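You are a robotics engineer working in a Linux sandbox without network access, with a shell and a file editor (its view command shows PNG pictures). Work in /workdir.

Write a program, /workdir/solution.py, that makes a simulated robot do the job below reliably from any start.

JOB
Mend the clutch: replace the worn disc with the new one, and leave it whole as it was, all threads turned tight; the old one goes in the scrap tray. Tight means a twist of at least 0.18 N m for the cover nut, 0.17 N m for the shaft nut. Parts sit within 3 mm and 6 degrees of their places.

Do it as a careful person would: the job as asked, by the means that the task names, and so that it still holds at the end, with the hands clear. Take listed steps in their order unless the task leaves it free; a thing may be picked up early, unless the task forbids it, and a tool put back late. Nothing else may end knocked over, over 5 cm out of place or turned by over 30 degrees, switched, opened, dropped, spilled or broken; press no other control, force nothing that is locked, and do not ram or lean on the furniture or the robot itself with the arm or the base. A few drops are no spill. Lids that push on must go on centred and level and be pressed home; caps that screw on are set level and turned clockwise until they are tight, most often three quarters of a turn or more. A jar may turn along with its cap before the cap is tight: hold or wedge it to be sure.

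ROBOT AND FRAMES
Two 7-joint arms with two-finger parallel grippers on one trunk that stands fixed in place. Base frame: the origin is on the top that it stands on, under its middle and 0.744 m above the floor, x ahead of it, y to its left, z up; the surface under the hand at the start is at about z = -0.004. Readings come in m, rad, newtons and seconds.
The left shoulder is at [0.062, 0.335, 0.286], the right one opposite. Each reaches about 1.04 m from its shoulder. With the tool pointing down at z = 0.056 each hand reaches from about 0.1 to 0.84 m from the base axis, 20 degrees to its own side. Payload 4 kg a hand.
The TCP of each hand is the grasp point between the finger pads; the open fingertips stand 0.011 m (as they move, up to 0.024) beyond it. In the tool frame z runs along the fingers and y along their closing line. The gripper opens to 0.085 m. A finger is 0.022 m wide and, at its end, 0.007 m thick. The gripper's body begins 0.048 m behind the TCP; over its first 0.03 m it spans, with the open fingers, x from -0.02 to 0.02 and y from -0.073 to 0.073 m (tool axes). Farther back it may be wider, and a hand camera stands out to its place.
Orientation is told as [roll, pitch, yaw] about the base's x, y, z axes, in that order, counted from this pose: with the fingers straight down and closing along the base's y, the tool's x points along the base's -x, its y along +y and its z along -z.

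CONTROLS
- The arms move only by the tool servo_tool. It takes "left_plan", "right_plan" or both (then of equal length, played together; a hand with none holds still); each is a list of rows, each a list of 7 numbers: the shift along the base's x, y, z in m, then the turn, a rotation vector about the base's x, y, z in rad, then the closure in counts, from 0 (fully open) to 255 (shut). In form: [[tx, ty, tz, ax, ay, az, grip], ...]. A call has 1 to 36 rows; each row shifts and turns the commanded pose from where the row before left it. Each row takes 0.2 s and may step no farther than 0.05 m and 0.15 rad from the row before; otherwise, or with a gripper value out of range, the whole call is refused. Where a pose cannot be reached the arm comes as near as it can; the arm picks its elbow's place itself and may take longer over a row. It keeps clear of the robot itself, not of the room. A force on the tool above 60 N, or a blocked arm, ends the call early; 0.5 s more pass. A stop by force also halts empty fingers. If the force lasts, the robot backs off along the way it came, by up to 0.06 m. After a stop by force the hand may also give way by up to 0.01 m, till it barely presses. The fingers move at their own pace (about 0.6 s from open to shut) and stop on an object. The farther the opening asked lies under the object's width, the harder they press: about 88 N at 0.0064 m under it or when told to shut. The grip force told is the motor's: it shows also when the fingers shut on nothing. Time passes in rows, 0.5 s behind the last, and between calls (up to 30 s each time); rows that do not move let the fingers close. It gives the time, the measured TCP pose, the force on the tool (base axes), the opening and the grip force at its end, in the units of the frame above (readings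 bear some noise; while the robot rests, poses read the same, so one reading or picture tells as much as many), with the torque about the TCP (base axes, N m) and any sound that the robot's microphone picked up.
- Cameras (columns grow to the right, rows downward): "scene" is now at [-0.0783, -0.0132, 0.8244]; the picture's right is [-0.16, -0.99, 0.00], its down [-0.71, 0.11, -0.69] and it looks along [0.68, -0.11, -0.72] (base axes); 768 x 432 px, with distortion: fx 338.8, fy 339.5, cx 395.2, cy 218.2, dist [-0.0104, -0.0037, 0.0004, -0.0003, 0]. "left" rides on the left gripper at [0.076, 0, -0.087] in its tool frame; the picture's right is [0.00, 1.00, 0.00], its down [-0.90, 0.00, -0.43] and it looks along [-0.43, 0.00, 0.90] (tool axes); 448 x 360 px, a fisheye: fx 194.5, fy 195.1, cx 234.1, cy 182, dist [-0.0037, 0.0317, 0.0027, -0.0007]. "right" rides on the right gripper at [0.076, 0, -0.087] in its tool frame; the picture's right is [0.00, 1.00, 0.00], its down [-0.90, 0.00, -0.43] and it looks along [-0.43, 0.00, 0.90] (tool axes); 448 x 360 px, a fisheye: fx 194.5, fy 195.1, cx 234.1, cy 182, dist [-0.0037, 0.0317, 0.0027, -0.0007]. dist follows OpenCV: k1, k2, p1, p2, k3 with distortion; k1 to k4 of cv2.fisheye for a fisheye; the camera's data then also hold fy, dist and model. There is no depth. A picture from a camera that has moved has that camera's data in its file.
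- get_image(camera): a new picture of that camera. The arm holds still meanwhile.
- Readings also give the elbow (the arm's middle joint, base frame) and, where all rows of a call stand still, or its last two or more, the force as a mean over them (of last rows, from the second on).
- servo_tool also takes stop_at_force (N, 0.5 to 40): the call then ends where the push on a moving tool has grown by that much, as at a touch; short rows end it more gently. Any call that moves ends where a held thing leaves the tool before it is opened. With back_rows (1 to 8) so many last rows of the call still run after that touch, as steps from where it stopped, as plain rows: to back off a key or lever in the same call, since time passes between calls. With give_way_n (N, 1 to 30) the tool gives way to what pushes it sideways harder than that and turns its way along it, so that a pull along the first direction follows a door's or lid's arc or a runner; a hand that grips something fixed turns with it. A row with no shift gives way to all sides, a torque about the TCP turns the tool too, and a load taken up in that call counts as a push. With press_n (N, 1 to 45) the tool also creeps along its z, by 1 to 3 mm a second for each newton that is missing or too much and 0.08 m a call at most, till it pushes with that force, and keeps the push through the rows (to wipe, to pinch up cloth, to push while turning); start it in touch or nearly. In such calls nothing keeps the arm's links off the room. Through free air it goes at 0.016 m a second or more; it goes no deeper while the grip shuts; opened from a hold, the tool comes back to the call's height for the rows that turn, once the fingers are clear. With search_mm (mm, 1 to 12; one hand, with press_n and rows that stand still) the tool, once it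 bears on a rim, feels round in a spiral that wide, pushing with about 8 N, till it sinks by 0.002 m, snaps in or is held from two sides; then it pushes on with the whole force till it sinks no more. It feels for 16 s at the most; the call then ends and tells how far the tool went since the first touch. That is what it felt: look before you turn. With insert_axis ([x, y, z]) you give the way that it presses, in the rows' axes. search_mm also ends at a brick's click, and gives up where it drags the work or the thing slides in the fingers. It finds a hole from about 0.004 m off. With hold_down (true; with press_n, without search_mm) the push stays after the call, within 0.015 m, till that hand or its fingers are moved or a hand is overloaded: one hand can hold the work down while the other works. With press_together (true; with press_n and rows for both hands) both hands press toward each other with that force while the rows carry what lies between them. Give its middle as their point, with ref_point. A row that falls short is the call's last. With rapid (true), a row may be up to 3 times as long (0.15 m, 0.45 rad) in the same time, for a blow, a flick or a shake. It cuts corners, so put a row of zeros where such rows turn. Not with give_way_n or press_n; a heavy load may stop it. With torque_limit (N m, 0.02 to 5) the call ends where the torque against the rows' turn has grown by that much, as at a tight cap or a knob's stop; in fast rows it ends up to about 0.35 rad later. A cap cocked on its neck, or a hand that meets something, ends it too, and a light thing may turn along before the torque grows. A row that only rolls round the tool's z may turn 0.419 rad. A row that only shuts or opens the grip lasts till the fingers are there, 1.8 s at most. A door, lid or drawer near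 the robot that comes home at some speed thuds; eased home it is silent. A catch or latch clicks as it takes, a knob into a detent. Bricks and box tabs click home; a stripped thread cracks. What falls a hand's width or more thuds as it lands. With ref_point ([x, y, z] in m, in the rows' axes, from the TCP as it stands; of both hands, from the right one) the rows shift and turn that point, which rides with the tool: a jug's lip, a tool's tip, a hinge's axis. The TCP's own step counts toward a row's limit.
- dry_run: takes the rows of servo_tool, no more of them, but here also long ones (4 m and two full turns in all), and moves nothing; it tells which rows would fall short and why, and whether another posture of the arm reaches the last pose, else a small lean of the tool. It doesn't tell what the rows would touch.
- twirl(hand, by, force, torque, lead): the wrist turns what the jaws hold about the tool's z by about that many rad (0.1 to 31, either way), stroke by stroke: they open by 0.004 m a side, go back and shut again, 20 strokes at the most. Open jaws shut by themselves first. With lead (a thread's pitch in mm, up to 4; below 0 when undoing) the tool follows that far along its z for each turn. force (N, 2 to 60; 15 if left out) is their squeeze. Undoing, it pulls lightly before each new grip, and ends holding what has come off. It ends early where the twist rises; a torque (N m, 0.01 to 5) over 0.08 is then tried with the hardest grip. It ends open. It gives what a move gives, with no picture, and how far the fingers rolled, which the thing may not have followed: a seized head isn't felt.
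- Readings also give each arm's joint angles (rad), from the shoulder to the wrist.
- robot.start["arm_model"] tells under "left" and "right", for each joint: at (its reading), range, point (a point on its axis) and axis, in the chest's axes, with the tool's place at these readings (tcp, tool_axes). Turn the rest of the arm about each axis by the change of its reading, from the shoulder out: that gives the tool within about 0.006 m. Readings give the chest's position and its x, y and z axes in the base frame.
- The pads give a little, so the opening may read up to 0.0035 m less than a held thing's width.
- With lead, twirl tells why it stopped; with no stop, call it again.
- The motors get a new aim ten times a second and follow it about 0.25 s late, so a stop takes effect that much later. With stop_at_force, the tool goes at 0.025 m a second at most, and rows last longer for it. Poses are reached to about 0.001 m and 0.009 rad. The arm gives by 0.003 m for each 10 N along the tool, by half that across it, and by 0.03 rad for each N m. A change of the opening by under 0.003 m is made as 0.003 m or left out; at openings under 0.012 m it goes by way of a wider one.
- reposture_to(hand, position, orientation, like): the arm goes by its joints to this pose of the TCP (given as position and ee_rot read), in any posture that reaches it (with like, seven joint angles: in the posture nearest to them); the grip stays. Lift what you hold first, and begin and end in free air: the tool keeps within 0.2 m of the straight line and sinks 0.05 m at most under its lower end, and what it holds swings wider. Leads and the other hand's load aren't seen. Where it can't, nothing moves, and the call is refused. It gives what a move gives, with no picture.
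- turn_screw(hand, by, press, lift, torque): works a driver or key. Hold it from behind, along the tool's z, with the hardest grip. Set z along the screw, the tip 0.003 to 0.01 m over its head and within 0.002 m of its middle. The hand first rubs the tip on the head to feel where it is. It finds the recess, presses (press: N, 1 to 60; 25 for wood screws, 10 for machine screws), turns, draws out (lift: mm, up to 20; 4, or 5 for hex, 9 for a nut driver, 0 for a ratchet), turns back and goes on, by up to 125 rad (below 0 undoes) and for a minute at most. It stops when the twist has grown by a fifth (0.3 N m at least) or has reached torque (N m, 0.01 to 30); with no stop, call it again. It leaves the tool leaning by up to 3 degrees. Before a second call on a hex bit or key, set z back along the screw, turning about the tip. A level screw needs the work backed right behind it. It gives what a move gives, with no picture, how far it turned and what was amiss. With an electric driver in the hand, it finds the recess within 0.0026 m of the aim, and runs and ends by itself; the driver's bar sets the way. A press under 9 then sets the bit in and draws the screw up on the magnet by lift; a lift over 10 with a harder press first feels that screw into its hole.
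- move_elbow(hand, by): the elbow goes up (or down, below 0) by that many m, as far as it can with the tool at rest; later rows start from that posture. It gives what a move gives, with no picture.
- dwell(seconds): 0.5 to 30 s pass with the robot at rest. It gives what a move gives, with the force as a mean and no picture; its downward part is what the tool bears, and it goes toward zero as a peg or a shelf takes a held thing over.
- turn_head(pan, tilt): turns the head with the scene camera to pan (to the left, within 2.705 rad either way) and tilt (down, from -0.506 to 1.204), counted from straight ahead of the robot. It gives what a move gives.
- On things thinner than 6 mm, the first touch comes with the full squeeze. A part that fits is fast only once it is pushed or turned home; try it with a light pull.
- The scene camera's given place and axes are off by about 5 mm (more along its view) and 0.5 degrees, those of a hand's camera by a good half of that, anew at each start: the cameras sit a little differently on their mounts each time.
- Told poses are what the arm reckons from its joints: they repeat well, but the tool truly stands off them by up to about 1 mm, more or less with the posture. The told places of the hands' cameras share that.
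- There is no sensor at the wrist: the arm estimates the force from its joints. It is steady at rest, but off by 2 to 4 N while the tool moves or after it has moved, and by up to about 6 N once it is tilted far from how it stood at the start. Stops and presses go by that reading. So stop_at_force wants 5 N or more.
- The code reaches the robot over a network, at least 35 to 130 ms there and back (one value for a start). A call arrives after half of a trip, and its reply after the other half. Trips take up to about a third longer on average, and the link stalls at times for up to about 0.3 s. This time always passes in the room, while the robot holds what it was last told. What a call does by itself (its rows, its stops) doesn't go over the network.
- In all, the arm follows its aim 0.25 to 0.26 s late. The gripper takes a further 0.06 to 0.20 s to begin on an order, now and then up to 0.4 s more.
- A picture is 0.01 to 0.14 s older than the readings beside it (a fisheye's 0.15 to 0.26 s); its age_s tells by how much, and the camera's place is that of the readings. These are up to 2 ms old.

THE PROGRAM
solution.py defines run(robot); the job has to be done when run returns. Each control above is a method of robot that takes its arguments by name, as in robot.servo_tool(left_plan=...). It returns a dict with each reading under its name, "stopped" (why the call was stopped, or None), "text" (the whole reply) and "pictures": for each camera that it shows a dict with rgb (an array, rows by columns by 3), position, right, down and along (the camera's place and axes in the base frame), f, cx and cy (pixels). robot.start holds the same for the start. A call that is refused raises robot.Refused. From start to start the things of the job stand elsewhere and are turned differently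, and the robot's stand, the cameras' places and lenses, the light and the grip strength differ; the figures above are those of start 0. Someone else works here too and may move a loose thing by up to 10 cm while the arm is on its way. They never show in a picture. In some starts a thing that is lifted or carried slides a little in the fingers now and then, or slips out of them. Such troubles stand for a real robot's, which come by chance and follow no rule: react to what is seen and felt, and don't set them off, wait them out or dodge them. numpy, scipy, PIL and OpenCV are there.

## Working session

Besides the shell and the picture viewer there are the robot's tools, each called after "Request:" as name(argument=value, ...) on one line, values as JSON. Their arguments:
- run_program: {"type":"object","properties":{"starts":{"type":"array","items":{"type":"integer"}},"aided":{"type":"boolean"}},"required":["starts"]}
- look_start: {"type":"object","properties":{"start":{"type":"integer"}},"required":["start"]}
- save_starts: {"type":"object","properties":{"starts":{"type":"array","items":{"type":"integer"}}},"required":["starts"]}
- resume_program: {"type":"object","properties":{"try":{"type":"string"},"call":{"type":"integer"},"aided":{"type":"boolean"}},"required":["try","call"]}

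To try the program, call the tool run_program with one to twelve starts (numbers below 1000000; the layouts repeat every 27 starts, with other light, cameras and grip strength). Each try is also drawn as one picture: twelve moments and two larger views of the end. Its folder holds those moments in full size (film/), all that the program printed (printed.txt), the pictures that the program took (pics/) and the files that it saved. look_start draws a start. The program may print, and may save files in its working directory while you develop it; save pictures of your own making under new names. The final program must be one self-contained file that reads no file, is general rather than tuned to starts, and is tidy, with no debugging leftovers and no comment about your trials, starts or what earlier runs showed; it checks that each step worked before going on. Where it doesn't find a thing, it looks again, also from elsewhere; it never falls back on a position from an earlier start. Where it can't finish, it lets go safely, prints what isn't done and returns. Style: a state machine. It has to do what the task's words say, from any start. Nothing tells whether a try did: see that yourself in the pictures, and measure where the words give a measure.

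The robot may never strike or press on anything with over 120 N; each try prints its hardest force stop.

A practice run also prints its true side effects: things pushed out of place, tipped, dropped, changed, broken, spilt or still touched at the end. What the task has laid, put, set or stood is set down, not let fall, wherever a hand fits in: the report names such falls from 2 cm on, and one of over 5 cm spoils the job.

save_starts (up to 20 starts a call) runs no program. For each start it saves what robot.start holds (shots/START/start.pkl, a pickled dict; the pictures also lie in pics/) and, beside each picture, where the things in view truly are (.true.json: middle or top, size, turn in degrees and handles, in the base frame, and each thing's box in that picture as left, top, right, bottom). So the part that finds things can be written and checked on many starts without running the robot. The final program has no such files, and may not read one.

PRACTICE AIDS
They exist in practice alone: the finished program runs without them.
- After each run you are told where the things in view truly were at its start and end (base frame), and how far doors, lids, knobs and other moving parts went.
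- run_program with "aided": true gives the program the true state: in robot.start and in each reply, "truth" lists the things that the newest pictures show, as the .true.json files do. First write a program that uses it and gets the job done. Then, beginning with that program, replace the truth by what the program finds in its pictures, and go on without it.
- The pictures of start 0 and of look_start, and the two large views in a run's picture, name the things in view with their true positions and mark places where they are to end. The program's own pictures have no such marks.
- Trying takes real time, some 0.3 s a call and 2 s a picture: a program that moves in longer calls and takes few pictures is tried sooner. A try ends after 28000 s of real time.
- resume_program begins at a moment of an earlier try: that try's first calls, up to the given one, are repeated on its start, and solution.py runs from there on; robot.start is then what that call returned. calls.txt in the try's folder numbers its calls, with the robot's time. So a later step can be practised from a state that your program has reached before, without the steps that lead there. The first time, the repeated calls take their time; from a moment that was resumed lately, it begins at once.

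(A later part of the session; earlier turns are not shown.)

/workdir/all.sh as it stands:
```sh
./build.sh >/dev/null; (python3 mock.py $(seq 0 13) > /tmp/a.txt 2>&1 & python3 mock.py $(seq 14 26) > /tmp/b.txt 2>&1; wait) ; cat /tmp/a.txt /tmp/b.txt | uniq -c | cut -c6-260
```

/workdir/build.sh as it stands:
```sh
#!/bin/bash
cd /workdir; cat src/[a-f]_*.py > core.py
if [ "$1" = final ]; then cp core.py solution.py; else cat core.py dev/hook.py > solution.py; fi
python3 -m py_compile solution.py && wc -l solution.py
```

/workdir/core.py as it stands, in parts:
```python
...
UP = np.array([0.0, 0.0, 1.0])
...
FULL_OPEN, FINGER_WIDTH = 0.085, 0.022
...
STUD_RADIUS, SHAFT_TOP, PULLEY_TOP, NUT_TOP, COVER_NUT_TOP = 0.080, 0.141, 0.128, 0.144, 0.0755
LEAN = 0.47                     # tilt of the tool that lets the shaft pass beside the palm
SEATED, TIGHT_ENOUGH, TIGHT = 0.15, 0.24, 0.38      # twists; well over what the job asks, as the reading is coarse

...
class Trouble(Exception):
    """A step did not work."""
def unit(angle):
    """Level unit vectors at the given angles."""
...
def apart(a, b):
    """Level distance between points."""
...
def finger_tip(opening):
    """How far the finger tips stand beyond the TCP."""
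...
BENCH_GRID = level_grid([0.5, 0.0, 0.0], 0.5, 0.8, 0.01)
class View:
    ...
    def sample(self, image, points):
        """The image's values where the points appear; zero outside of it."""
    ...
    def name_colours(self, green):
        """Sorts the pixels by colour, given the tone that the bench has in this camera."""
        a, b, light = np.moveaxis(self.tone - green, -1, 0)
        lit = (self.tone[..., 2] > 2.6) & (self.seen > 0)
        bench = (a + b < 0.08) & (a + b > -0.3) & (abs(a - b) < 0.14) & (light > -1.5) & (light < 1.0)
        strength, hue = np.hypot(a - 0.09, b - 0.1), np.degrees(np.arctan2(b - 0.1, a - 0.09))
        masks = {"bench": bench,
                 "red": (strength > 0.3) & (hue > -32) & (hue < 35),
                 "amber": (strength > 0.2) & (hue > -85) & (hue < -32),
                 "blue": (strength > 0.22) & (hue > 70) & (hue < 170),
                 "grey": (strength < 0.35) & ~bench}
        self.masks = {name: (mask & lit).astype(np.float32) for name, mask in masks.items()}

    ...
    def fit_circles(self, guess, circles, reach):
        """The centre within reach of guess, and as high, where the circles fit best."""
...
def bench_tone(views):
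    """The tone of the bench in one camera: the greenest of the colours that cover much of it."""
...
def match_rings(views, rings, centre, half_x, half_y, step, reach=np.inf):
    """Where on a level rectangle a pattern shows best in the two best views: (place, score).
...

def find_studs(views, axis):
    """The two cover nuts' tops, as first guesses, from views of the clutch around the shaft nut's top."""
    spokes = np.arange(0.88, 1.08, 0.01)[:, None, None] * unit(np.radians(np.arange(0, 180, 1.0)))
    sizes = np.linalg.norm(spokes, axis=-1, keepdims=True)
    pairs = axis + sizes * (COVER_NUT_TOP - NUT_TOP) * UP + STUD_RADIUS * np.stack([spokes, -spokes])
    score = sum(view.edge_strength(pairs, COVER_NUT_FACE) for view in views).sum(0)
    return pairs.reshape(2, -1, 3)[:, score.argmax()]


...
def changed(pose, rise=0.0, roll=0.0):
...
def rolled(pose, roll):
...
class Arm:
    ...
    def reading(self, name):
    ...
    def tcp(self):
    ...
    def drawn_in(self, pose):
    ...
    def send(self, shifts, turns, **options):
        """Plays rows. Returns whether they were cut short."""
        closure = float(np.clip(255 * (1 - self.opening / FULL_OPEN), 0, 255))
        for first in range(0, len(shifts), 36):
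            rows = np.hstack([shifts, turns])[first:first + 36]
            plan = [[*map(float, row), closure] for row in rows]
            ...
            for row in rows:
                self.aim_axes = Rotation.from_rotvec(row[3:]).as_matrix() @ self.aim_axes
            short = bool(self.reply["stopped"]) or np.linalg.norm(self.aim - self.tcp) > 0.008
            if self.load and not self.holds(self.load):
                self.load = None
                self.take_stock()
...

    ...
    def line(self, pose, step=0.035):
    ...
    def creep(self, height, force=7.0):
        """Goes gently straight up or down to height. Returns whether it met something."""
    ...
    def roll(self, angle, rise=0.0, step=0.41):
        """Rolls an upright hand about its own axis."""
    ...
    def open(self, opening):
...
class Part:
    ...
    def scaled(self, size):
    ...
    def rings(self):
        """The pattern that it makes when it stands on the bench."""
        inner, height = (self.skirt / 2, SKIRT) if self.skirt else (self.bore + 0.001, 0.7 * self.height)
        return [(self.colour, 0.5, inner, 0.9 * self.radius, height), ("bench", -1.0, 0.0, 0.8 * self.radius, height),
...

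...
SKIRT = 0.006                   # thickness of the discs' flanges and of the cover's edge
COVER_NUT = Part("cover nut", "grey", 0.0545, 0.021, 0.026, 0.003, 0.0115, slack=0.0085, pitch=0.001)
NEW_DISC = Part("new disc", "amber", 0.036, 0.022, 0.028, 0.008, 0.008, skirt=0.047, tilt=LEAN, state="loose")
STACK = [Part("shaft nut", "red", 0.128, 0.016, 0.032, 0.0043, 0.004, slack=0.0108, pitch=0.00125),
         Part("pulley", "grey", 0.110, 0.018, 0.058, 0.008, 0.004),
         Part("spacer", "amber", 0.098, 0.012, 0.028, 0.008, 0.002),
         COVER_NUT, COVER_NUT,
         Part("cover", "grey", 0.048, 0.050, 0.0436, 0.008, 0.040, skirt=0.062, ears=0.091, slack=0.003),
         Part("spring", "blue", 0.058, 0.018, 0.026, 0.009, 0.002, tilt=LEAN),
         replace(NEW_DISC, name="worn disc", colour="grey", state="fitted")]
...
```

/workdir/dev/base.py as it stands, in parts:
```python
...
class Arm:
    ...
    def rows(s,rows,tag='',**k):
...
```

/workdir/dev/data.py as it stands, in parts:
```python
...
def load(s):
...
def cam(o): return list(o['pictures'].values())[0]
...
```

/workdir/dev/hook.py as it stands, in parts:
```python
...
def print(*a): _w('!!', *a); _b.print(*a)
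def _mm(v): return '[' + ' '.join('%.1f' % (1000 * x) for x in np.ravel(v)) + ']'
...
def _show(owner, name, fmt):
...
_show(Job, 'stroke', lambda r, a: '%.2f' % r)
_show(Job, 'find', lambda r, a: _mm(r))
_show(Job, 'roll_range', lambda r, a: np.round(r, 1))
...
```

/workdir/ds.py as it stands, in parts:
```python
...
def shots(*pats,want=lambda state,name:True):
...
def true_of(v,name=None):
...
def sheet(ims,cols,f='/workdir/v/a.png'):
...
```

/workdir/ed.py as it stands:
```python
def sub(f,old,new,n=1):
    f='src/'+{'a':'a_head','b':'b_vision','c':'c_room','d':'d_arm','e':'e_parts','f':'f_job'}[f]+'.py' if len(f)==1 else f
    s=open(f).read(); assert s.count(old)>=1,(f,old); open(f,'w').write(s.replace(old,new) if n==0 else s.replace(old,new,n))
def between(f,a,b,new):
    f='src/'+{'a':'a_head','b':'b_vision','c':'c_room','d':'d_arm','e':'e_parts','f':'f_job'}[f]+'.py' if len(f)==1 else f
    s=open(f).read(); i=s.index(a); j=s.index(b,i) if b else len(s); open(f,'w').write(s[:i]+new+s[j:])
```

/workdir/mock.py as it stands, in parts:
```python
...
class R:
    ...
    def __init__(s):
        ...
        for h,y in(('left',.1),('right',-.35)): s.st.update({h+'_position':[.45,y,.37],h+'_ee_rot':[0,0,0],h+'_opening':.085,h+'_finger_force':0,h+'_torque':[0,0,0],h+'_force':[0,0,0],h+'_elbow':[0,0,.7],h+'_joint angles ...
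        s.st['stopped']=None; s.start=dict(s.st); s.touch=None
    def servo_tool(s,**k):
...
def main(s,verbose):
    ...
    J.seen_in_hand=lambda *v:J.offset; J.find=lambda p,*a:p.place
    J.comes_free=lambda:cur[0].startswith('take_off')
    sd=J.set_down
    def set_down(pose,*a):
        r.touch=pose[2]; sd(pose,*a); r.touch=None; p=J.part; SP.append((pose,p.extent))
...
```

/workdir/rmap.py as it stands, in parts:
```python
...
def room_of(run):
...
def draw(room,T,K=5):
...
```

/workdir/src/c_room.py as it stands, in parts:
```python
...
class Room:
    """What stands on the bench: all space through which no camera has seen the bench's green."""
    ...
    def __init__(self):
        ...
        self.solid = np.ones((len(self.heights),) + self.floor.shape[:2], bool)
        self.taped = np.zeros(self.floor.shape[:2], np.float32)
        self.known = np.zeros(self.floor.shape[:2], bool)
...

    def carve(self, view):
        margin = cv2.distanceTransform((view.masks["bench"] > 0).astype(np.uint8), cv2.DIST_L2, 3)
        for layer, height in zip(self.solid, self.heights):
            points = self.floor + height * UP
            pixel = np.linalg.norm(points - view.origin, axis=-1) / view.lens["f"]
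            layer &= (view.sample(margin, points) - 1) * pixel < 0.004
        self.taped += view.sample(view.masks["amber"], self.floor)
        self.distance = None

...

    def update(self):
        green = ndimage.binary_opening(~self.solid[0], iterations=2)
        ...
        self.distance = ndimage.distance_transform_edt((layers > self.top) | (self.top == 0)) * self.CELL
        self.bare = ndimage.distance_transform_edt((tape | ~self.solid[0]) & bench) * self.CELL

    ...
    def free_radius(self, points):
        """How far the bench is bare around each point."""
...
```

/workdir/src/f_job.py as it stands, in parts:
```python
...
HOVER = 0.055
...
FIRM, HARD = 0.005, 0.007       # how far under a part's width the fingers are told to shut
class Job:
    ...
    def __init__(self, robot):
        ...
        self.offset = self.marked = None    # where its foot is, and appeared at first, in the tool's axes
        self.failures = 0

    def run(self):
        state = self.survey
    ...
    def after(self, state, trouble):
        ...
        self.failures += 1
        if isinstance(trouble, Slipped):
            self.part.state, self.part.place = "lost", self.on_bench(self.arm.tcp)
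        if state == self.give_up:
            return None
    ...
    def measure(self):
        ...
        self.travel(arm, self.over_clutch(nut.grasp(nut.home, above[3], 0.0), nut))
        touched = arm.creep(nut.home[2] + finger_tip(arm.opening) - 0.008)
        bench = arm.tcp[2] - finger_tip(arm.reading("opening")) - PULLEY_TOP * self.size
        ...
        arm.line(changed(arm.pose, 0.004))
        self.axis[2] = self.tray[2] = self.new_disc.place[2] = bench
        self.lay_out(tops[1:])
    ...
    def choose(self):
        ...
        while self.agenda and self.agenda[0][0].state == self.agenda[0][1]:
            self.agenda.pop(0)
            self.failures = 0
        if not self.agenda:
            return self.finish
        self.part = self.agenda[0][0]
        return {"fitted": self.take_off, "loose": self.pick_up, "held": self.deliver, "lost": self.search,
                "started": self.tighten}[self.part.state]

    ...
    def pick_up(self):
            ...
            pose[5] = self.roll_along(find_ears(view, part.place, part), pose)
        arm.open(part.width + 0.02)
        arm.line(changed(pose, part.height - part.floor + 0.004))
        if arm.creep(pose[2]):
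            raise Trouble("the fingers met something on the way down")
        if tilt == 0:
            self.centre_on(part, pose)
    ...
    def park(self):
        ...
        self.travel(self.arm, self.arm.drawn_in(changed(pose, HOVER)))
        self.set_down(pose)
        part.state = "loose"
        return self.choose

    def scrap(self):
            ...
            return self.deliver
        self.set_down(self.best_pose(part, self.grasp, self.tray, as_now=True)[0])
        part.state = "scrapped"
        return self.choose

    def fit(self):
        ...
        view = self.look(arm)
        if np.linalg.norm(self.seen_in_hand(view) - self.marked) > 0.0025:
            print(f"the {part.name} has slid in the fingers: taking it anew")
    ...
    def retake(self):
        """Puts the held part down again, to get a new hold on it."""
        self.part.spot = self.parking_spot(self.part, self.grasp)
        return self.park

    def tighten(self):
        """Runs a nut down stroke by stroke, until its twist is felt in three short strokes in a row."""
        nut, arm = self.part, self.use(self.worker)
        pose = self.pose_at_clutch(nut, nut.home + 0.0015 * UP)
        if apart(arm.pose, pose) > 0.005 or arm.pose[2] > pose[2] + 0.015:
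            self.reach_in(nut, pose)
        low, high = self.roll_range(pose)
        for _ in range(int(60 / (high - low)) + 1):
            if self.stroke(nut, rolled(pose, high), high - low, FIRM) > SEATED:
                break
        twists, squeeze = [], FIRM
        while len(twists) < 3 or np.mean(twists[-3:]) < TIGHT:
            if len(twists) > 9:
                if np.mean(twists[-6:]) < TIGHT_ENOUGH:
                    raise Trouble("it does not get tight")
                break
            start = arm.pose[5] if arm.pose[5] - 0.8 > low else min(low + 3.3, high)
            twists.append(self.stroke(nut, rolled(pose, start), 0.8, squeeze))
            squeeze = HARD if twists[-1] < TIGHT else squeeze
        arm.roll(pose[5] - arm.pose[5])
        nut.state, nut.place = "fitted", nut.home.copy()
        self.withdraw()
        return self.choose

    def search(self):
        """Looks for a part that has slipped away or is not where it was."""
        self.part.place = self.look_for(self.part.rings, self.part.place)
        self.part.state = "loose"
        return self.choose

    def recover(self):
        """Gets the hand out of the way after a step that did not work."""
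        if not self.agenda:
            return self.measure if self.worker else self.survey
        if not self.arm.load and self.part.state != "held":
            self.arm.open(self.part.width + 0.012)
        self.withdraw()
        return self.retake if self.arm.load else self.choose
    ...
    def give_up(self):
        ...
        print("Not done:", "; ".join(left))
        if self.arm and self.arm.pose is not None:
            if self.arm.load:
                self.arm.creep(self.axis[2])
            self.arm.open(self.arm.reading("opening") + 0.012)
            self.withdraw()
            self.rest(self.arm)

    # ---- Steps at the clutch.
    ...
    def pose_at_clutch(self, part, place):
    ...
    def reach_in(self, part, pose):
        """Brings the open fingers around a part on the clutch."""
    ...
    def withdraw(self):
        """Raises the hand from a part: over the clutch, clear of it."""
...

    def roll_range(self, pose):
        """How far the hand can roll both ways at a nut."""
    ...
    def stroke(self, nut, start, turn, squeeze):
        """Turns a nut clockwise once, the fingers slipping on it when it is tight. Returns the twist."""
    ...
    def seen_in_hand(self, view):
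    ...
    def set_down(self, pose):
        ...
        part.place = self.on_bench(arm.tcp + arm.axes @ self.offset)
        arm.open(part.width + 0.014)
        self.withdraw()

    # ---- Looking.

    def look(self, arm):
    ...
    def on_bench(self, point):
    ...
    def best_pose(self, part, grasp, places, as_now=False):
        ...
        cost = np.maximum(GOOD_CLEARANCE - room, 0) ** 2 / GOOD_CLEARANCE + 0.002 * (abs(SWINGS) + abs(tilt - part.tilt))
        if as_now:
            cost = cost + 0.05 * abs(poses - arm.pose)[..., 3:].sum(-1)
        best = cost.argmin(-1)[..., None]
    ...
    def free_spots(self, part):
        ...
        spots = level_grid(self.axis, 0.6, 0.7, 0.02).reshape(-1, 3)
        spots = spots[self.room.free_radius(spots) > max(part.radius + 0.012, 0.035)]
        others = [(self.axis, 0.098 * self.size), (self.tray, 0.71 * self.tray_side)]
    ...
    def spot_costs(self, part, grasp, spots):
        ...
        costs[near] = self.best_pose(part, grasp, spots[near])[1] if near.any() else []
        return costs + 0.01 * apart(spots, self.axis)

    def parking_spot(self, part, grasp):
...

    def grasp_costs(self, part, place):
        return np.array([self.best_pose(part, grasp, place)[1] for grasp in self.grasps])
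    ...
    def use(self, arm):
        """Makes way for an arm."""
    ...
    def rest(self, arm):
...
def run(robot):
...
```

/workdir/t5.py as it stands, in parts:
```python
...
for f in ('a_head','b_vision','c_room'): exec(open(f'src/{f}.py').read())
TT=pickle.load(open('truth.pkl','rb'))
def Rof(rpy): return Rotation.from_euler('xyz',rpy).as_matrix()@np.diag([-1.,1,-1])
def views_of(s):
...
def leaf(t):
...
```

View /workdir/v/a.png

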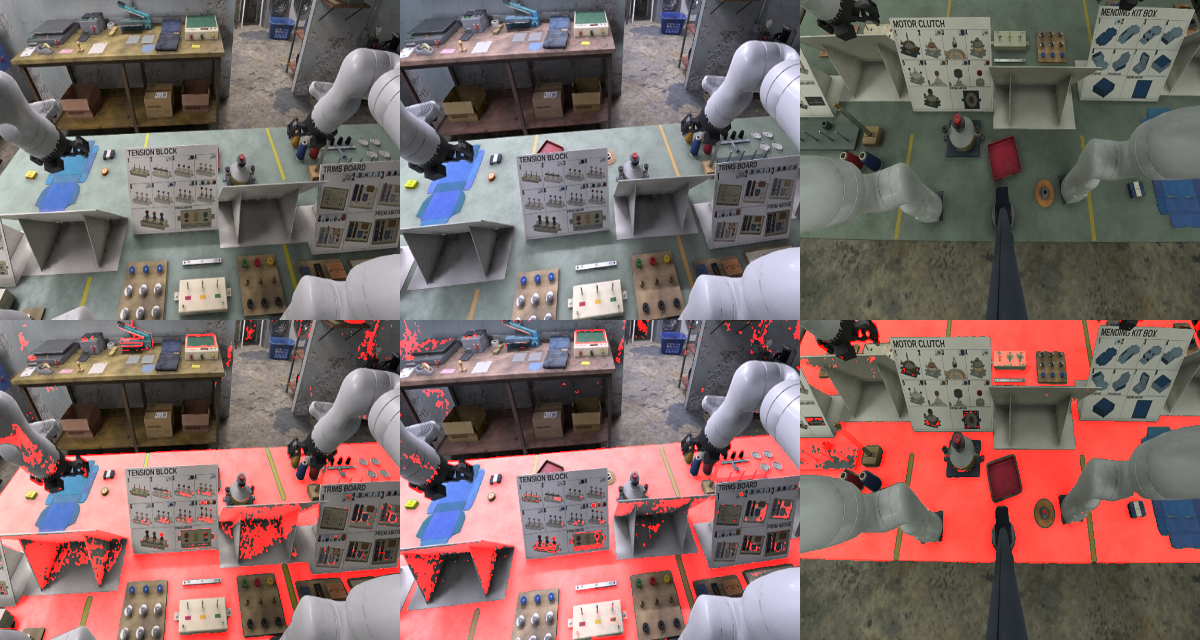

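```bash
cd /workdir && cat > t7.py <<'E'
import sys,pickle; sys.path.insert(0,'dev')
from data import load,cam
from rmap import *
TT=pickle.load(open('truth.pkl','rb'))
src=open('t5.py').read(); exec(src[src.index('def Rof'):src.index('DISC=')])
def stats(tag,V,L,cam):
  P=np.vstack([leaf(t).reshape(16,45,3)[1:-1,2:-2].reshape(-1,3) for t in L]); out=[]
  for c in('scene','left','right'):
    W=[v for v in V if cam(v)==c]; g=bench_tone([v for v in W if getattr(v,'state','survey')=='survey']); F=[];B=[]
    for v in W:
        m=cv2.erode(v.masks['bench'],np.ones((5,5)))
        F.append(v.sample(v.tone,P)[v.sample(m,P)>.99]-g); B.append(v.sample(v.tone,BENCH_GRID)[v.sample(m,BENCH_GRID)>.99]-g)
    F,B=np.vstack(F),np.vstack(B)
    if len(F)>15: out.append('%s n%d false L%.2f,%.2f ab%.2f,%.2f | true L%.2f,%.2f ab%.2f'%(c,len(F),*np.percentile(F[:,2],[50,95]),*np.percentile(F[:,:2].sum(1),[5,50]),*np.percentile(B[:,2],[3,10]),np.percentile(B[:,:2].sum(1),95)))
  if out: print(tag,out)
for s in range(27): stats(s,[v for k,v in views_of(s).items() if k[0]!='c'],TT[s]['leaflet'],lambda v:v.name)
for s in (0,2,3,7,12,25):
    room,T,V=room_of(f'016_start{s}'); stats('run%d'%s,V,[t for t in T if t['name']=='leaflet'],lambda v:v.cam)
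E
python3 t7.py
```

```text
2 ['scene n50 false L-0.23,0.10 ab0.01,0.07 | true L-0.39,-0.24 ab0.02']
5 ['scene n41 false L0.08,0.20 ab-0.03,0.05 | true L-0.44,-0.29 ab0.02']
13 ['scene n601 false L-0.47,-0.25 ab0.04,0.06 | true L-0.93,-0.65 ab0.06']
14 ['scene n366 false L-0.65,-0.45 ab0.04,0.06 | true L-0.91,-0.63 ab0.05']
17 ['scene n170 false L-0.08,0.18 ab0.02,0.05 | true L-0.32,-0.19 ab0.03']
18 ['scene n88 false L-0.21,0.05 ab-0.05,-0.02 | true L-0.68,-0.37 ab0.02']
run2 ['scene n120 false L-0.43,-0.35 ab0.05,0.06 | true L-0.36,-0.21 ab0.02', 'left n163 false L-0.56,-0.31 ab0.05,0.06 | true L-0.35,-0.15 ab0.02', 'right n273 false L-0.40,-0.32 ab0.03,0.05 | true L-0.38,-0.23 ab0.02']
run7 ['scene n18 false L0.17,0.25 ab0.00,0.03 | true L-0.30,-0.20 ab0.02']
```

```bash
cd /workdir && python3 - <<'E'
exec(open('ed.py').read())
sub('b','''        masks = {"bench": bench,
''','''        masks = {"bench": bench,
                 "surely bench": bench & (cv2.GaussianBlur((a + b - 0.035) * bench, (0, 0), 3) < 0),
''')
sub('c','view.masks["bench"] > 0','view.masks["surely bench"] > 0')
between('c','        broad = ','        footed','')
sub('c','(tape | ~self.solid[0])','(self.tape() | ~self.solid[0])')
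sub('c','''    def update(self):''','''    def tape(self):
        """The lines that are taped on the bench: amber, flat, narrow and long."""
        broad = ndimage.binary_dilation(ndimage.binary_erosion(self.solid[0], np.ones((5, 5))), np.ones((9, 9)))
        amber = ndimage.binary_dilation(self.amber > 1.5, iterations=2)
        strips, _ = ndimage.label(amber & ~self.solid[2:5].all(0) & ~broad)
        long = [max(side.stop - side.start for side in box) > 14 for box in ndimage.find_objects(strips)]
        return np.array([False, *long])[strips]

    def update(self):''')
sub('c','self.taped','self.amber',0)
sub('mock.py','.taped','.amber',0)
E
./build.sh; (python3 t8.py $(seq 14 26) > /tmp/b.txt &  python3 t8.py $(seq 0 13) > /tmp/a.txt; wait); cat /tmp/a.txt /tmp/b.txt | cut -c1-150; cat > t7.py <<'E'
from rmap import *
ims=[]
for s in(2,3,7,12):
    room=Room(); T={}
    for v in shots(f'016_start{s}',want=lambda s,n:s in('survey','measure')):
        if v.state=='survey': room.carve(v)
        for t in v.truth: T[t['name'],tuple(np.round(t['centre'],2))]=t
    ims.append(draw(room,T.values(),4))
sheet(ims,2)
E
python3 t7.py
```

```text
1378 solution.py
0 
1 leaf(0.53,0.03) gap 11
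2 leaf(0.46,-0.34) gap 13; leaf(0.46,0.58) gap 10; leaf(0.55,0.10) gap 12
3 leaf(0.57,0.10) gap 11
4 leaf(0.38,0.57) gap 12; leaf(0.52,0.10) gap 11
5 leaf(0.47,-0.30) gap 10; leaf(0.53,0.14) gap 14
6 leaf(0.41,0.62) gap 13
7 leaf(0.48,-0.69) gap 23
8 leaf(0.56,0.07) gap 11
9 
10 
11 leaf(0.48,-0.34) gap 11; leaf(0.44,0.61) gap 17; leaf(0.55,0.12) gap 15
12 leaf(0.46,0.62) gap 14; leaf(0.56,0.13) gap 10
13 leaf(0.42,0.58) gap 14; leaf(0.53,0.10) gap 15; eyelet bar(0.30,-0.02) free 29 gap 54
14 leaf(0.47,-0.34) gap 10; leaf(0.42,0.58) gap 11; eyelet bar(0.31,-0.02) free 29 gap 48
15 
16 leaf(0.55,0.13) gap 11
17 leaf(0.52,-0.38) gap 14; leaf(0.35,0.53) gap 19; leaf(0.53,0.07) gap 12
18 leaf(0.51,0.05) gap 15; thread reel(0.69,0.54) free 12 gap 0; overlock cone(0.83,-0.73) free 32 gap 5
19 leaf(0.38,0.53) gap 15; leaf(0.53,0.05) gap 15
20 leaf(0.52,0.08) gap 10
21 leaf(0.43,0.02) gap 11
22 leaf(0.53,0.09) gap 13
23 leaf(0.54,0.12) gap 13
24 leaf(0.36,0.50) gap 11; patch bundle(0.81,0.53) free 16 gap 0
25 
26 leaf(0.52,0.05) gap 14
```

View /workdir/v/a.png

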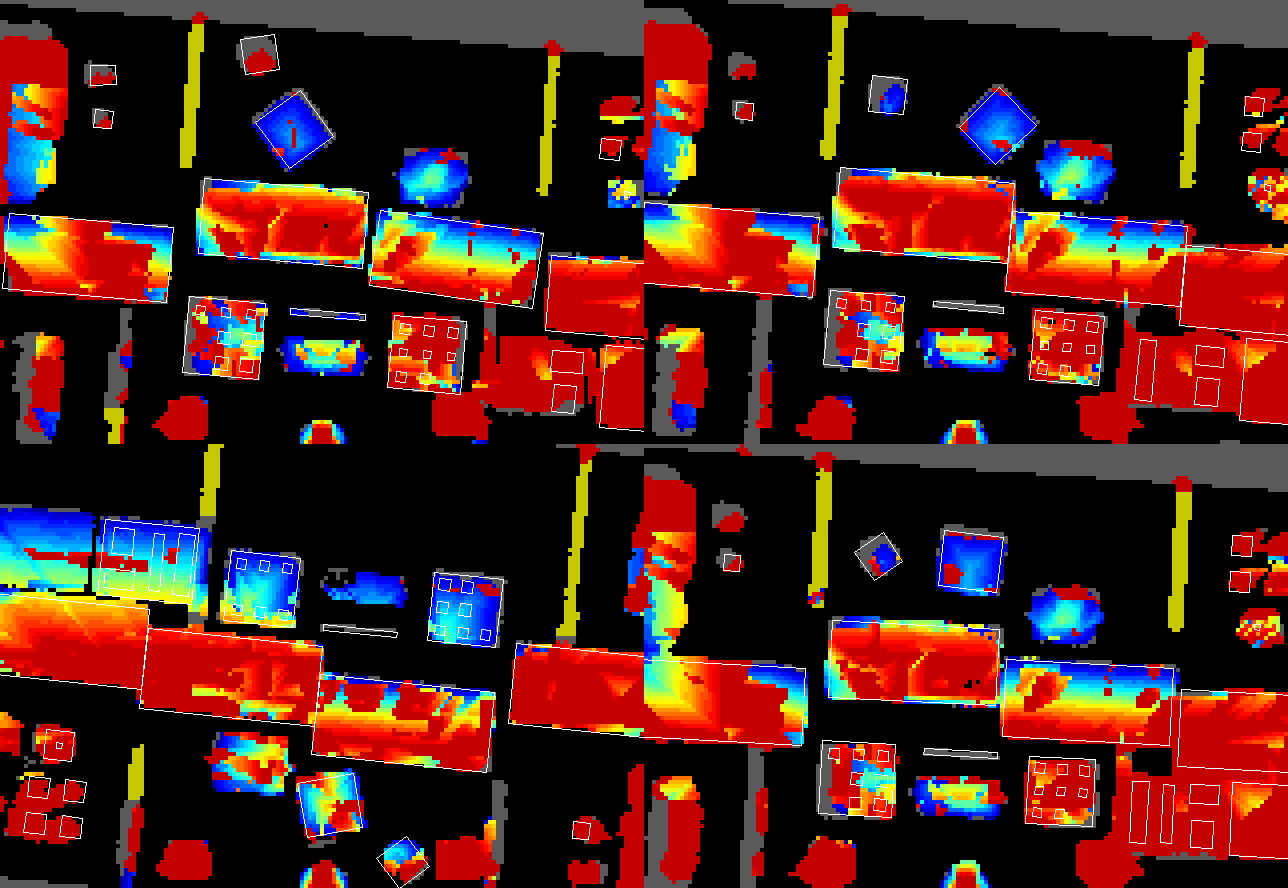

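```bash
cd /workdir && python3 - <<'E'
exec(open('ed.py').read())
sub('c','''            pixel = np.linalg.norm(points - view.origin, axis=-1) / view.lens["f"]
            layer &= (view.sample(margin, points) - 1) * pixel < 0.004
''','''            distance = np.linalg.norm(points - view.origin, axis=-1)
            layer &= (view.sample(margin, points) - 1) * distance / view.lens["f"] < 0.003 + 0.006 * distance
''')
sub('e','0.036, 0.022, 0.028, 0.008','0.036, 0.022, 0.032, 0.008')
sub('e','0.058, 0.018, 0.026, 0.009,','0.058, 0.018, 0.026, 0.0102,')
between('e','        inner, height = (self.skirt','    def grasp','''        inner, height = (self.skirt / 2, SKIRT) if self.skirt else (self.bore - 0.001, 0.7 * self.height)
        return [(self.colour, 0.5, inner, 0.9 * self.radius, height), ("bench", -1.0, inner, 0.9 * self.radius, height),
                ("bench", 0.7, self.radius + 0.007, self.radius + 0.016, height)]

''')
sub('a','0.15, 0.24, 0.38 ','0.15, 0.24, 0.35 ')
between('f','    def tighten','    def search','''    def tighten(self):
        """Runs a nut down until its twist is felt stroke after stroke, and feels that it is down."""
        nut, arm = self.part, self.use(self.worker)
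        pose = self.pose_at_clutch(nut, nut.home + 0.0015 * UP)
        if apart(arm.pose, pose) > 0.005 or arm.pose[2] > pose[2] + 0.015:
            self.reach_in(nut, pose)
        low, high = self.roll_range(pose)
        twists, turned = [], 0.0
        while len(twists) < 4 or np.mean(twists[-3:]) < TIGHT:
            if len(twists) > 8 and np.mean(twists[-6:]) > TIGHT_ENOUGH:
                break
            if turned > 90:
                nut.state = "askew"
                raise Trouble("it does not get tight")
            start, turn = high, high - low
            if twists:
                start, turn = arm.pose[5] if arm.pose[5] - 0.8 > low else min(low + 2.5, high), 0.8
            twists.append(self.stroke(nut, rolled(pose, start), turn, FIRM if len(twists) < 3 else HARD))
            turned += turn
            if np.mean(twists[-3:]) < SEATED:
                twists = []
        arm.roll(pose[5] - arm.pose[5])
        arm.line(changed(pose, nut.height - nut.floor + 0.01))
        arm.open(nut.width / 2)
        proud = self.feel_height(nut.home[2] + nut.height) - nut.home[2] - nut.height
        nut.state, nut.place = "fitted" if proud < 0.003 else "askew", nut.home + max(proud, 0.0) * UP
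        self.withdraw()
        if nut.state == "askew":
            raise Trouble("it is tight but not down")
        return self.choose

''')
between('f','        touched = arm.creep(nut.home','        self.axis[2] = self.tray','''        bench = self.feel_height(nut.home[2]) - PULLEY_TOP * self.size
        if abs(bench - self.axis[2]) > 0.007:
            raise Trouble("the pulley is not felt where it is seen")
''')
sub('f','''    def roll_range''','''    def feel_height(self, expected):
        """The height of what is under the finger tips, by touch."""
        arm = self.worker
        tips = finger_tip(arm.reading("opening"))
        if not arm.creep(expected + tips - 0.008):
            raise Trouble("nothing is felt where it should be")
        height = arm.tcp[2] - tips
        arm.line(changed(arm.pose, 0.004))
        return height

    def roll_range''')
sub('f','''        return {"fitted": self.take_off, "loose": self.pick_up, "held": self.deliver, "lost": self.search,
                "started": self.tighten}[self.part.state]''','''        return {"fitted": self.take_off, "askew": self.take_off, "loose": self.pick_up, "held": self.deliver,
                "lost": self.search, "started": self.tighten}[self.part.state]''')
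E
./build.sh; cat > t7.py <<'E'
from ds import *
for v in shots('016',want=lambda s,n:s in('pick_up',)):
    part=[p for p in STACK+[NEW_DISC] if p.name==v.name][0].scaled(v.size); t=true_of(v)
    if not t: continue
    p=np.array([*t['centre'][:2],v.axis[2]]); h=.015+part.radius+.02
    q,s=match_rings([v],part.rings,p,h,h,.002,.015); r=v.fit_circles(q,part.circles,.005)
    print(v.run[9:],v.name,'%.2f'%s,(1000*(q-p)[:2]).round(),(1000*(r-p)[:2]).round(1),end=' | ')
E
python3 t7.py; echo; python3 - <<'E'
import re,glob
for f in sorted(glob.glob('/workdir/runs/016*/log.txt')):
    L=open(f).read(); z=float(re.findall(r'size [\d.]+ \[\S+ \S+ (\S+)\]',L)[-1])
    print(f[18:25],z,[ (m[1]) for m in re.findall(r'stop_a=6> \[\S+ \S+ (\S+)\].*T\[\S+ \S+ (\S+)\]',L)])
E
```

```text
1393 solution.py
0 new disc 1.12 [2. 6.] [-0.1  1. ] | 0 new disc 0.60 [4. 2.] [-0.7  0.8] | 0 spring 1.15 [0. 2.] [-0.1  1.3] | 0 spring 0.54 [0. 0.] [0.3 0.3] | 0 cover 1.12 [ 2. -2.] [0.  1.6] | 0 cover 0.75 [ 4. -4.] [-0.5  1.1] | 0 cover nut 1.19 [-2.  0.] [0.1 1.2] | 0 cover nut 0.64 [0. 2.] [0.3 0.5] | 0 cover nut 1.03 [-2.  2.] [0.6 0.9] | 0 cover nut 0.66 [2. 0.] [0.4 0.9] | 0 spacer 1.00 [0. 0.] [0.7 1.1] | 0 spacer 0.65 [14. -2.] [11.1 -3.1] | 0 pulley 1.20 [-2.  0.] [0.1 0.8] | 0 pulley 0.74 [0. 2.] [-0.1  1.1] | 0 shaft nut 1.20 [-2.  4.] [-0.2  0.9] | 0 shaft nut 0.72 [4. 0.] [-0.4  0.5] | 12 new disc 1.18 [2. 0.] [ 1.6 -0.9] | 12 new disc 0.62 [ 6. -4.] [ 0.8 -0.5] | 12 new disc 1.18 [-2.  0.] [-1.   0.7] | 12 new disc 0.62 [0. 6.] [-0.8  0.3] | 12 new disc 1.17 [2. 0.] [0. 1.] | 12 new disc 0.61 [ 4. -2.] [-0.2  1.5] | 12 spring 1.14 [0. 0.] [-0.3  0.7] | 12 spring 0.59 [0. 0.] [0.5 0.4] | 12 cover 1.12 [4. 2.] [0.2 1.1] | 12 cover 0.76 [ 4. -4.] [-0.9  1.2] | 12 cover nut 1.20 [4.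 0.] [0.5 0.5] | 12 cover nut 0.68 [0. 0.] [0.6 0.7] | 12 cover nut 0.99 [6. 0.] [ 9.7 -2.1] | 12 cover nut 0.98 [ 6. -2.] [10.2 -1.6] | 12 cover nut 0.95 [6. 0.] [10.1  0. ] | 12 cover nut 0.97 [6. 0.] [10.8  0.2] | 12 cover nut 0.99 [6. 0.] [10.2 -1.3] | 12 cover nut 0.73 [6. 0.] [10.4 -1.2] | 12 cover nut 0.61 [ 8. -2.] [ 9.9 -1. ] | 12 cover nut 0.74 [6. 0.] [10.5 -1.4] | 12 cover nut 0.99 [6. 0.] [10.2 -1.6] | 12 cover nut 1.00 [6. 0.] [10.3 -1.1] | 2 new disc 0.95 [ 4. -4.] [1.8 0.3] | 2 new disc 0.94 [ 4. -4.] [1.3 0.1] | 2 new disc 0.57 [6. 0.] [ 1.3 -0.4] | 2 new disc 1.17 [-2.  4.] [ 0.2 -0.4] | 2 new disc 0.61 [-2.  4.] [ 0.3 -0.9] | 2 spring 1.13 [0. 0.] [-0.7  0.4] | 3 new disc 1.19 [4. 0.] [ 1.8 -2.2] | 3 new disc 0.62 [ 6. -4.] [ 1.7 -3. ] | 3 new disc 1.18 [2. 2.] [ 0.2 -0.4] | 3 new disc 0.61 [4. 4.] [ 0.8 -0.4] | 3 spring 1.18 [ 0. -2.] [ 0.9 -2. ] | 7 new disc 1.15 [ 0. -6.] [-0.7 -0.8] | 7 new disc 0.63 [-4. -4.] [-1.  -0.7] | 7 spring 1.20 [0. 0.] [-0.7  0.3] | 7 spring 0.55 [-2.  0.] [-1.3  2.5] | 7 cover 1.08 [6. 4.] [1.3 0.7] | 7 cover 0.76 [6. 2.] [1.2 0.3] | 7 cover nut 1.20 [-2.  0.] [1. 1.] | 7 cover nut 0.67 [-2.  0.] [1.4 0.6] | 7 cover nut 1.20 [2. 2.] [ 0.6 -0.8] | 7 cover nut 0.70 [ 0. -2.] [-0.1 -1. ] | 7 spacer 1.20 [0. 2.] [-0.6  1.9] | 7 spacer 0.72 [-2.  6.] [0.  2.2] | 7 pulley 1.19 [0. 2.] [ 0.1 -0.7] | 7 pulley 0.72 [ 0. -2.] [ 0.  -2.1] | 7 shaft nut 1.17 [-2.  0.] [ 0.9 -0.7] | 7 shaft nut 0.70 [ 4. -4.] [ 0.7 -1.5] | 
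start0/ -4.5 ['-4', '-4', '-4', '-4', '-4', '-4', '-4', '0']
start12 -7.7 ['-7', '-7', '-7', '9', '-7', '-7', '-7', '-4', '-7', '-7']
start2/ -6.8 ['-7', '-7', '-7', '-7', '-7', '-7', '-7', '-3', '-7']
start25 -0.6 ['0', '0', '1', '0', '0', '0', '0']
start3/ -5.6 ['-6', '-6', '-6', '6', '-6', '-6', '-6', '-2', '-6']
start7/ -2.1 ['-2', '-2', '-2', '-2', '-2', '-2', '-2', '2']
```

```bash
cd /workdir && python3 - <<'E'
exec(open('ed.py').read())
sub('f','''        self.failures = 0

    def run''','''        self.failures = 0                   # with the part at hand, as are the next three
        self.blocked = []                   # poses that the hand could not get into
        self.early = []                     # by how much it touched down too high
        self.retakes = 0

    def run''')
sub('f','''            self.agenda.pop(0)
            self.failures = 0
''','''            self.agenda.pop(0)
            self.failures, self.blocked, self.early, self.retakes = 0, [], [], 0
''')
between('f','        if isinstance(trouble, Slipped):','        if state == self.give_up','''        if isinstance(trouble, Slipped):
            self.part.state, self.part.place = "lost", self.on_bench(self.arm.tcp)
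''')
sub('f','''        arm.open(part.width + 0.02)
        arm.line(changed(pose, part.height - part.floor + 0.004))
        if arm.creep(pose[2]):
            raise Trouble("the fingers met something on the way down")
''','''        arm.open(part.width + 0.016)
        arm.line(changed(pose, part.height - part.floor + 0.004))
        self.lower_to(pose)
''')
sub('f','''        if arm.creep(pose[2]):
            raise Trouble("the fingers met something on the way down")
''','''        self.lower_to(pose)

    def lower_to(self, pose):
        if self.arm.creep(pose[2]) and self.arm.pose[2] > pose[2] + 0.002:
            self.blocked.append(pose)
            raise Trouble("the hand met something on the way down")
''')
between('f','    def set_down','    # ---- Looking','''    def set_down(self, pose, slack):
        """Lowers the held part until it stands, lets go and draws back.

        An early touch means that something lies there, or, if it comes as early elsewhere,
        that the part has slid down in the fingers.
        """
        part, arm = self.part, self.arm
        arm.line(changed(pose, 0.028 if apart(arm.pose, pose) > 0.001 else HOVER))
        if not arm.creep(pose[2] - 0.012, force=6):
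            raise Trouble("nothing is felt under it")
        early = arm.pose[2] - pose[2]
        if early > slack and not any(abs(early - before) < 0.002 for before in self.early):
            self.early.append(early)
            self.blocked.append(pose)
            raise Trouble("it touches down too early")
        part.place = self.on_bench(arm.tcp + arm.axes @ self.offset)
        arm.open(part.width + 0.014)
        self.withdraw()

''')
sub('f','''        self.set_down(pose)
        part.state = "loose"
''','''        self.set_down(pose, 0.004)
''')
sub('f','''        arm.open(part.width + 0.014)
        self.withdraw()

    # ---- Looking''','''        arm.open(part.width + 0.014)
        part.state = "loose"
        self.withdraw()

    # ---- Looking''')
sub('f','''as_now=True)[0])
        part.state = "scrapped"
''','''as_now=True)[0], 0.011)
        arm.open(FULL_OPEN)
        arm.line(arm.drawn_in(changed(arm.pose, 0.05)))
        if not lies_in_tray(self.look(arm), part):
            raise Trouble("it does not lie in the tray")
        part.state = "scrapped"
''')
sub('b','''def find_studs(''','''def lies_in_tray(view, disc):
    """Whether there is red and no bench all around a disc."""
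    around = disc.place + 0.01 * UP + (disc.radius + 0.009) * unit(np.radians(np.arange(0, 360, 5)))
    return view.sample(view.masks["red"], around).mean() > 0.4 and view.sample(view.masks["bench"], around).mean() < 0.1


def find_studs(''')
sub('f','''        if np.linalg.norm(self.seen_in_hand(view) - self.marked) > 0.0025:''','''        if np.linalg.norm(self.seen_in_hand(view) - self.marked) > 0.0025 and self.retakes < 2:''')
sub('f','''        self.part.spot = self.parking_spot(self.part, self.grasp)
''','''        self.retakes += 1
        self.part.spot = self.parking_spot(self.part, self.grasp)
''')
sub('f','''        if not self.arm.load and self.part.state != "held":
            self.arm.open(self.part.width + 0.012)
''','''        if not self.arm.load and self.arm.opening < self.part.width:
            self.arm.open(max(self.arm.reading("opening"), self.part.width) + 0.012)
''')
sub('f','''        if as_now:
''','''        for pose in self.blocked:
            cost = cost + 0.03 * ((apart(poses, pose) < 0.02) & (abs(poses - pose)[..., 3:] @ [1, 3, 1] < 0.6))
        if as_now:
''')
sub('f','''> max(part.radius + 0.012, 0.035)]''','''> max(part.radius + 0.012, 0.045)]''')
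sub('f','''        return costs + 0.01 * apart(spots, self.axis)
''','''        for pose in self.blocked:
            costs += 0.1 * (apart(spots, pose) < part.extent + 0.05)
        cramped = np.maximum(0.065 - self.room.free_radius(spots), 0)
        return costs + 0.01 * apart(spots, self.axis) + 0.5 * cramped
''')
sub('d','''            short = bool(self.reply["stopped"]) or np.linalg.norm(self.aim - self.tcp) > 0.008
''','''            short = bool(self.reply["stopped"]) or np.linalg.norm(self.aim - self.tcp) > 0.008
            short = short or ("leant on" in self.reply["text"] and rows[:, 2].sum() < 0)
''')
sub('mock.py',"J.comes_free=","G['lies_in_tray']=lambda *a:True; fh=J.feel_height\n    def feel(h): r.touch=h+finger_tip(J.worker.opening); x=fh(h); r.touch=None; return x\n    J.feel_height=feel\n    J.comes_free=")
sub('dev/hook.py',"_show(Job, 'find',","_show(Job, 'feel_height', lambda r, a: _mm([r - a[1]]))\n_show(None, 'lies_in_tray', lambda r, a: r)\n_show(Job, 'find',")
E
rm -f /tmp/room*.pkl; bash all.sh
```

```text
 1 Traceback (most recent call last):
 1   File "/workdir/mock.py", line 101, in <module>
 1     for s in (map(int,sys.argv[1:]) if len(sys.argv)>1 else range(27)): main(s,'V' in os.environ)
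 1                                                                         ~~~~^^^^^^^^^^^^^^^^^^^^^
 1   File "/workdir/mock.py", line 80, in main
 1     try: st=st()
 1             ~~^^
 1   File "/workdir/mock.py", line 46, in survey
 1     for a in J.arms: a.open(FULL_OPEN); a.unfold(J.rest_pose(a))
 1                      ~~~~~~^^^^^^^^^^^
 1   File "<string>", line 538, in open
 1   File "<string>", line 534, in wait
 1   File "<string>", line 476, in send
 1 KeyError: 'text'
 1 Traceback (most recent call last):
 1   File "/workdir/mock.py", line 101, in <module>
 1     for s in (map(int,sys.argv[1:]) if len(sys.argv)>1 else range(27)): main(s,'V' in os.environ)
 1                                                                         ~~~~^^^^^^^^^^^^^^^^^^^^^
 1   File "/workdir/mock.py", line 80, in main
 1     try: st=st()
 1             ~~^^
 1   File "/workdir/mock.py", line 46, in survey
 1     for a in J.arms: a.open(FULL_OPEN); a.unfold(J.rest_pose(a))
 1                      ~~~~~~^^^^^^^^^^^
 1   File "<string>", line 538, in open
 1   File "<string>", line 534, in wait
 1   File "<string>", line 476, in send
 1 KeyError: 'text'
```

```bash
cd /workdir && python3 - <<'E'
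exec(open('ed.py').read())
sub('mock.py',"s.st['stopped']=None; s.start","s.st['stopped']=None; s.st['text']=''; s.start")
sub('f','''        arm.line(changed(pose, 0.028 if apart(arm.pose, pose) > 0.001 else HOVER))
''','''        arm.line(changed(pose, 0.028), step=0.012)
''')
sub('f','''            self.blocked.append(pose)
''','',0)
sub('f','''self.on_bench(self.arm.tcp)
        if state''','''self.on_bench(self.arm.tcp)
        elif self.agenda:
            self.blocked.append(self.arm.pose.copy())
        if state''')
sub('f','cost + 0.03 * ((apart','cost + 0.012 * ((apart')
sub('f','# poses that the hand could not get into','# poses in which a step failed')
E
L=1 bash all.sh
```

```text
 1 0 right cpu 2 min 21 {} shaft nuR0.0@0.77,-0.22 pulleyR0.0@0.73,-0.16 spacerR0.0@0.59,-0.66 cover nuR0.0@0.61,-0.48 cover nuR0.0@0.69,-0.10 coverR0.0@0.75,-0.48 springR0.5@0.82,-0.24 worn disR0.5@0.76,0.13
 9 measure: there is no room to put it down
 1 Not done: nothing was taken apart
 1 Traceback (most recent call last):
 1   File "/workdir/mock.py", line 101, in <module>
 1     for s in (map(int,sys.argv[1:]) if len(sys.argv)>1 else range(27)): main(s,'V' in os.environ)
 1                                                                         ~~~~^^^^^^^^^^^^^^^^^^^^^
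 1   File "/workdir/mock.py", line 80, in main
 1     try: st=st()
 1             ~~^^
 1   File "<string>", line 970, in give_up
 1   File "<string>", line 1023, in withdraw
 1   File "<string>", line 1002, in over_clutch
 1 AttributeError: 'NoneType' object has no attribute 'grasp'
 1 14 right cpu 3 min 26 {} shaft nuR0.0@0.58,-0.61 pulleyR0.0@0.70,-0.07 spacerR0.0@0.62,-0.43 cover nuR0.0@0.68,-0.61 cover nuR0.0@0.54,-0.65 coverR0.0@0.76,-0.43 springR0.5@0.85,-0.27 worn disR0.5@0.79,-0.04 worn disL0.5@0.86,0.23
 1 15 right cpu 6 min 6 {'pick_up new disc': 5} shaft nuR0.0@0.73,-0.10 pulleyR0.0@0.75,-0.44 spacerR0.0@0.63,-0.44 cover nuR0.0@0.71,-0.64 cover nuR0.0@0.71,-0.04 coverR0.0@0.57,-0.62(!-8) springR0.5@0.86,-0.30 worn disR0.5@0.87,-0.06 new discL0.7@0.79,0
 9 measure: there is no room to put it down
 1 Not done: nothing was taken apart
 1 Traceback (most recent call last):
 1   File "/workdir/mock.py", line 101, in <module>
 1     for s in (map(int,sys.argv[1:]) if len(sys.argv)>1 else range(27)): main(s,'V' in os.environ)
 1                                                                         ~~~~^^^^^^^^^^^^^^^^^^^^^
 1   File "/workdir/mock.py", line 80, in main
 1     try: st=st()
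 1             ~~^^
 1   File "<string>", line 970, in give_up
 1   File "<string>", line 1023, in withdraw
 1   File "<string>", line 1002, in over_clutch
 1 AttributeError: 'NoneType' object has no attribute 'grasp'
```

```bash
cd /workdir && python3 - <<'E'
exec(open('ed.py').read())
sub('f','''        if self.arm and self.arm.pose is not None:
            if self.arm.load:
                self.arm.creep(self.axis[2])
            self.arm.open(self.arm.reading("opening") + 0.012)
            self.withdraw()
            self.rest(self.arm)
''','''        if self.part:
            if self.arm.load:
                self.arm.creep(self.axis[2])
            self.arm.open(self.arm.reading("opening") + 0.012)
            self.withdraw()
        if self.arm:
            self.rest(self.arm)
''')
E
./build.sh; M=1 python3 mock.py 1 15 16 3 | uniq | cut -c1-200; python3 -c "
from ds import *
sheet([cv2.imread(f'v/m{s}.png')[:,40:-40] for s in (1,15,16,3)],2)"
```

```text
1428 solution.py
measure: there is no room to put it down
Not done: nothing was taken apart
1 right cpu 3 min 71 {} []
15 right cpu 6 min 6 {'pick_up new disc': 5} ['coverR0.0@0.57,-0.62(!-8)', 'worn disR0.5@0.87,-0.06', 'new discL0.7@0.79,0.42', 'new discL0.2@0.78,0.12']
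measure: there is no room to put it down
Not done: nothing was taken apart
16 right cpu 2 min 46 {} []
3 right cpu 5 min 13 {'pick_up new disc': 12} ['worn disR0.5@0.78,-0.08', 'new discL0.4@0.79,0.11']
```

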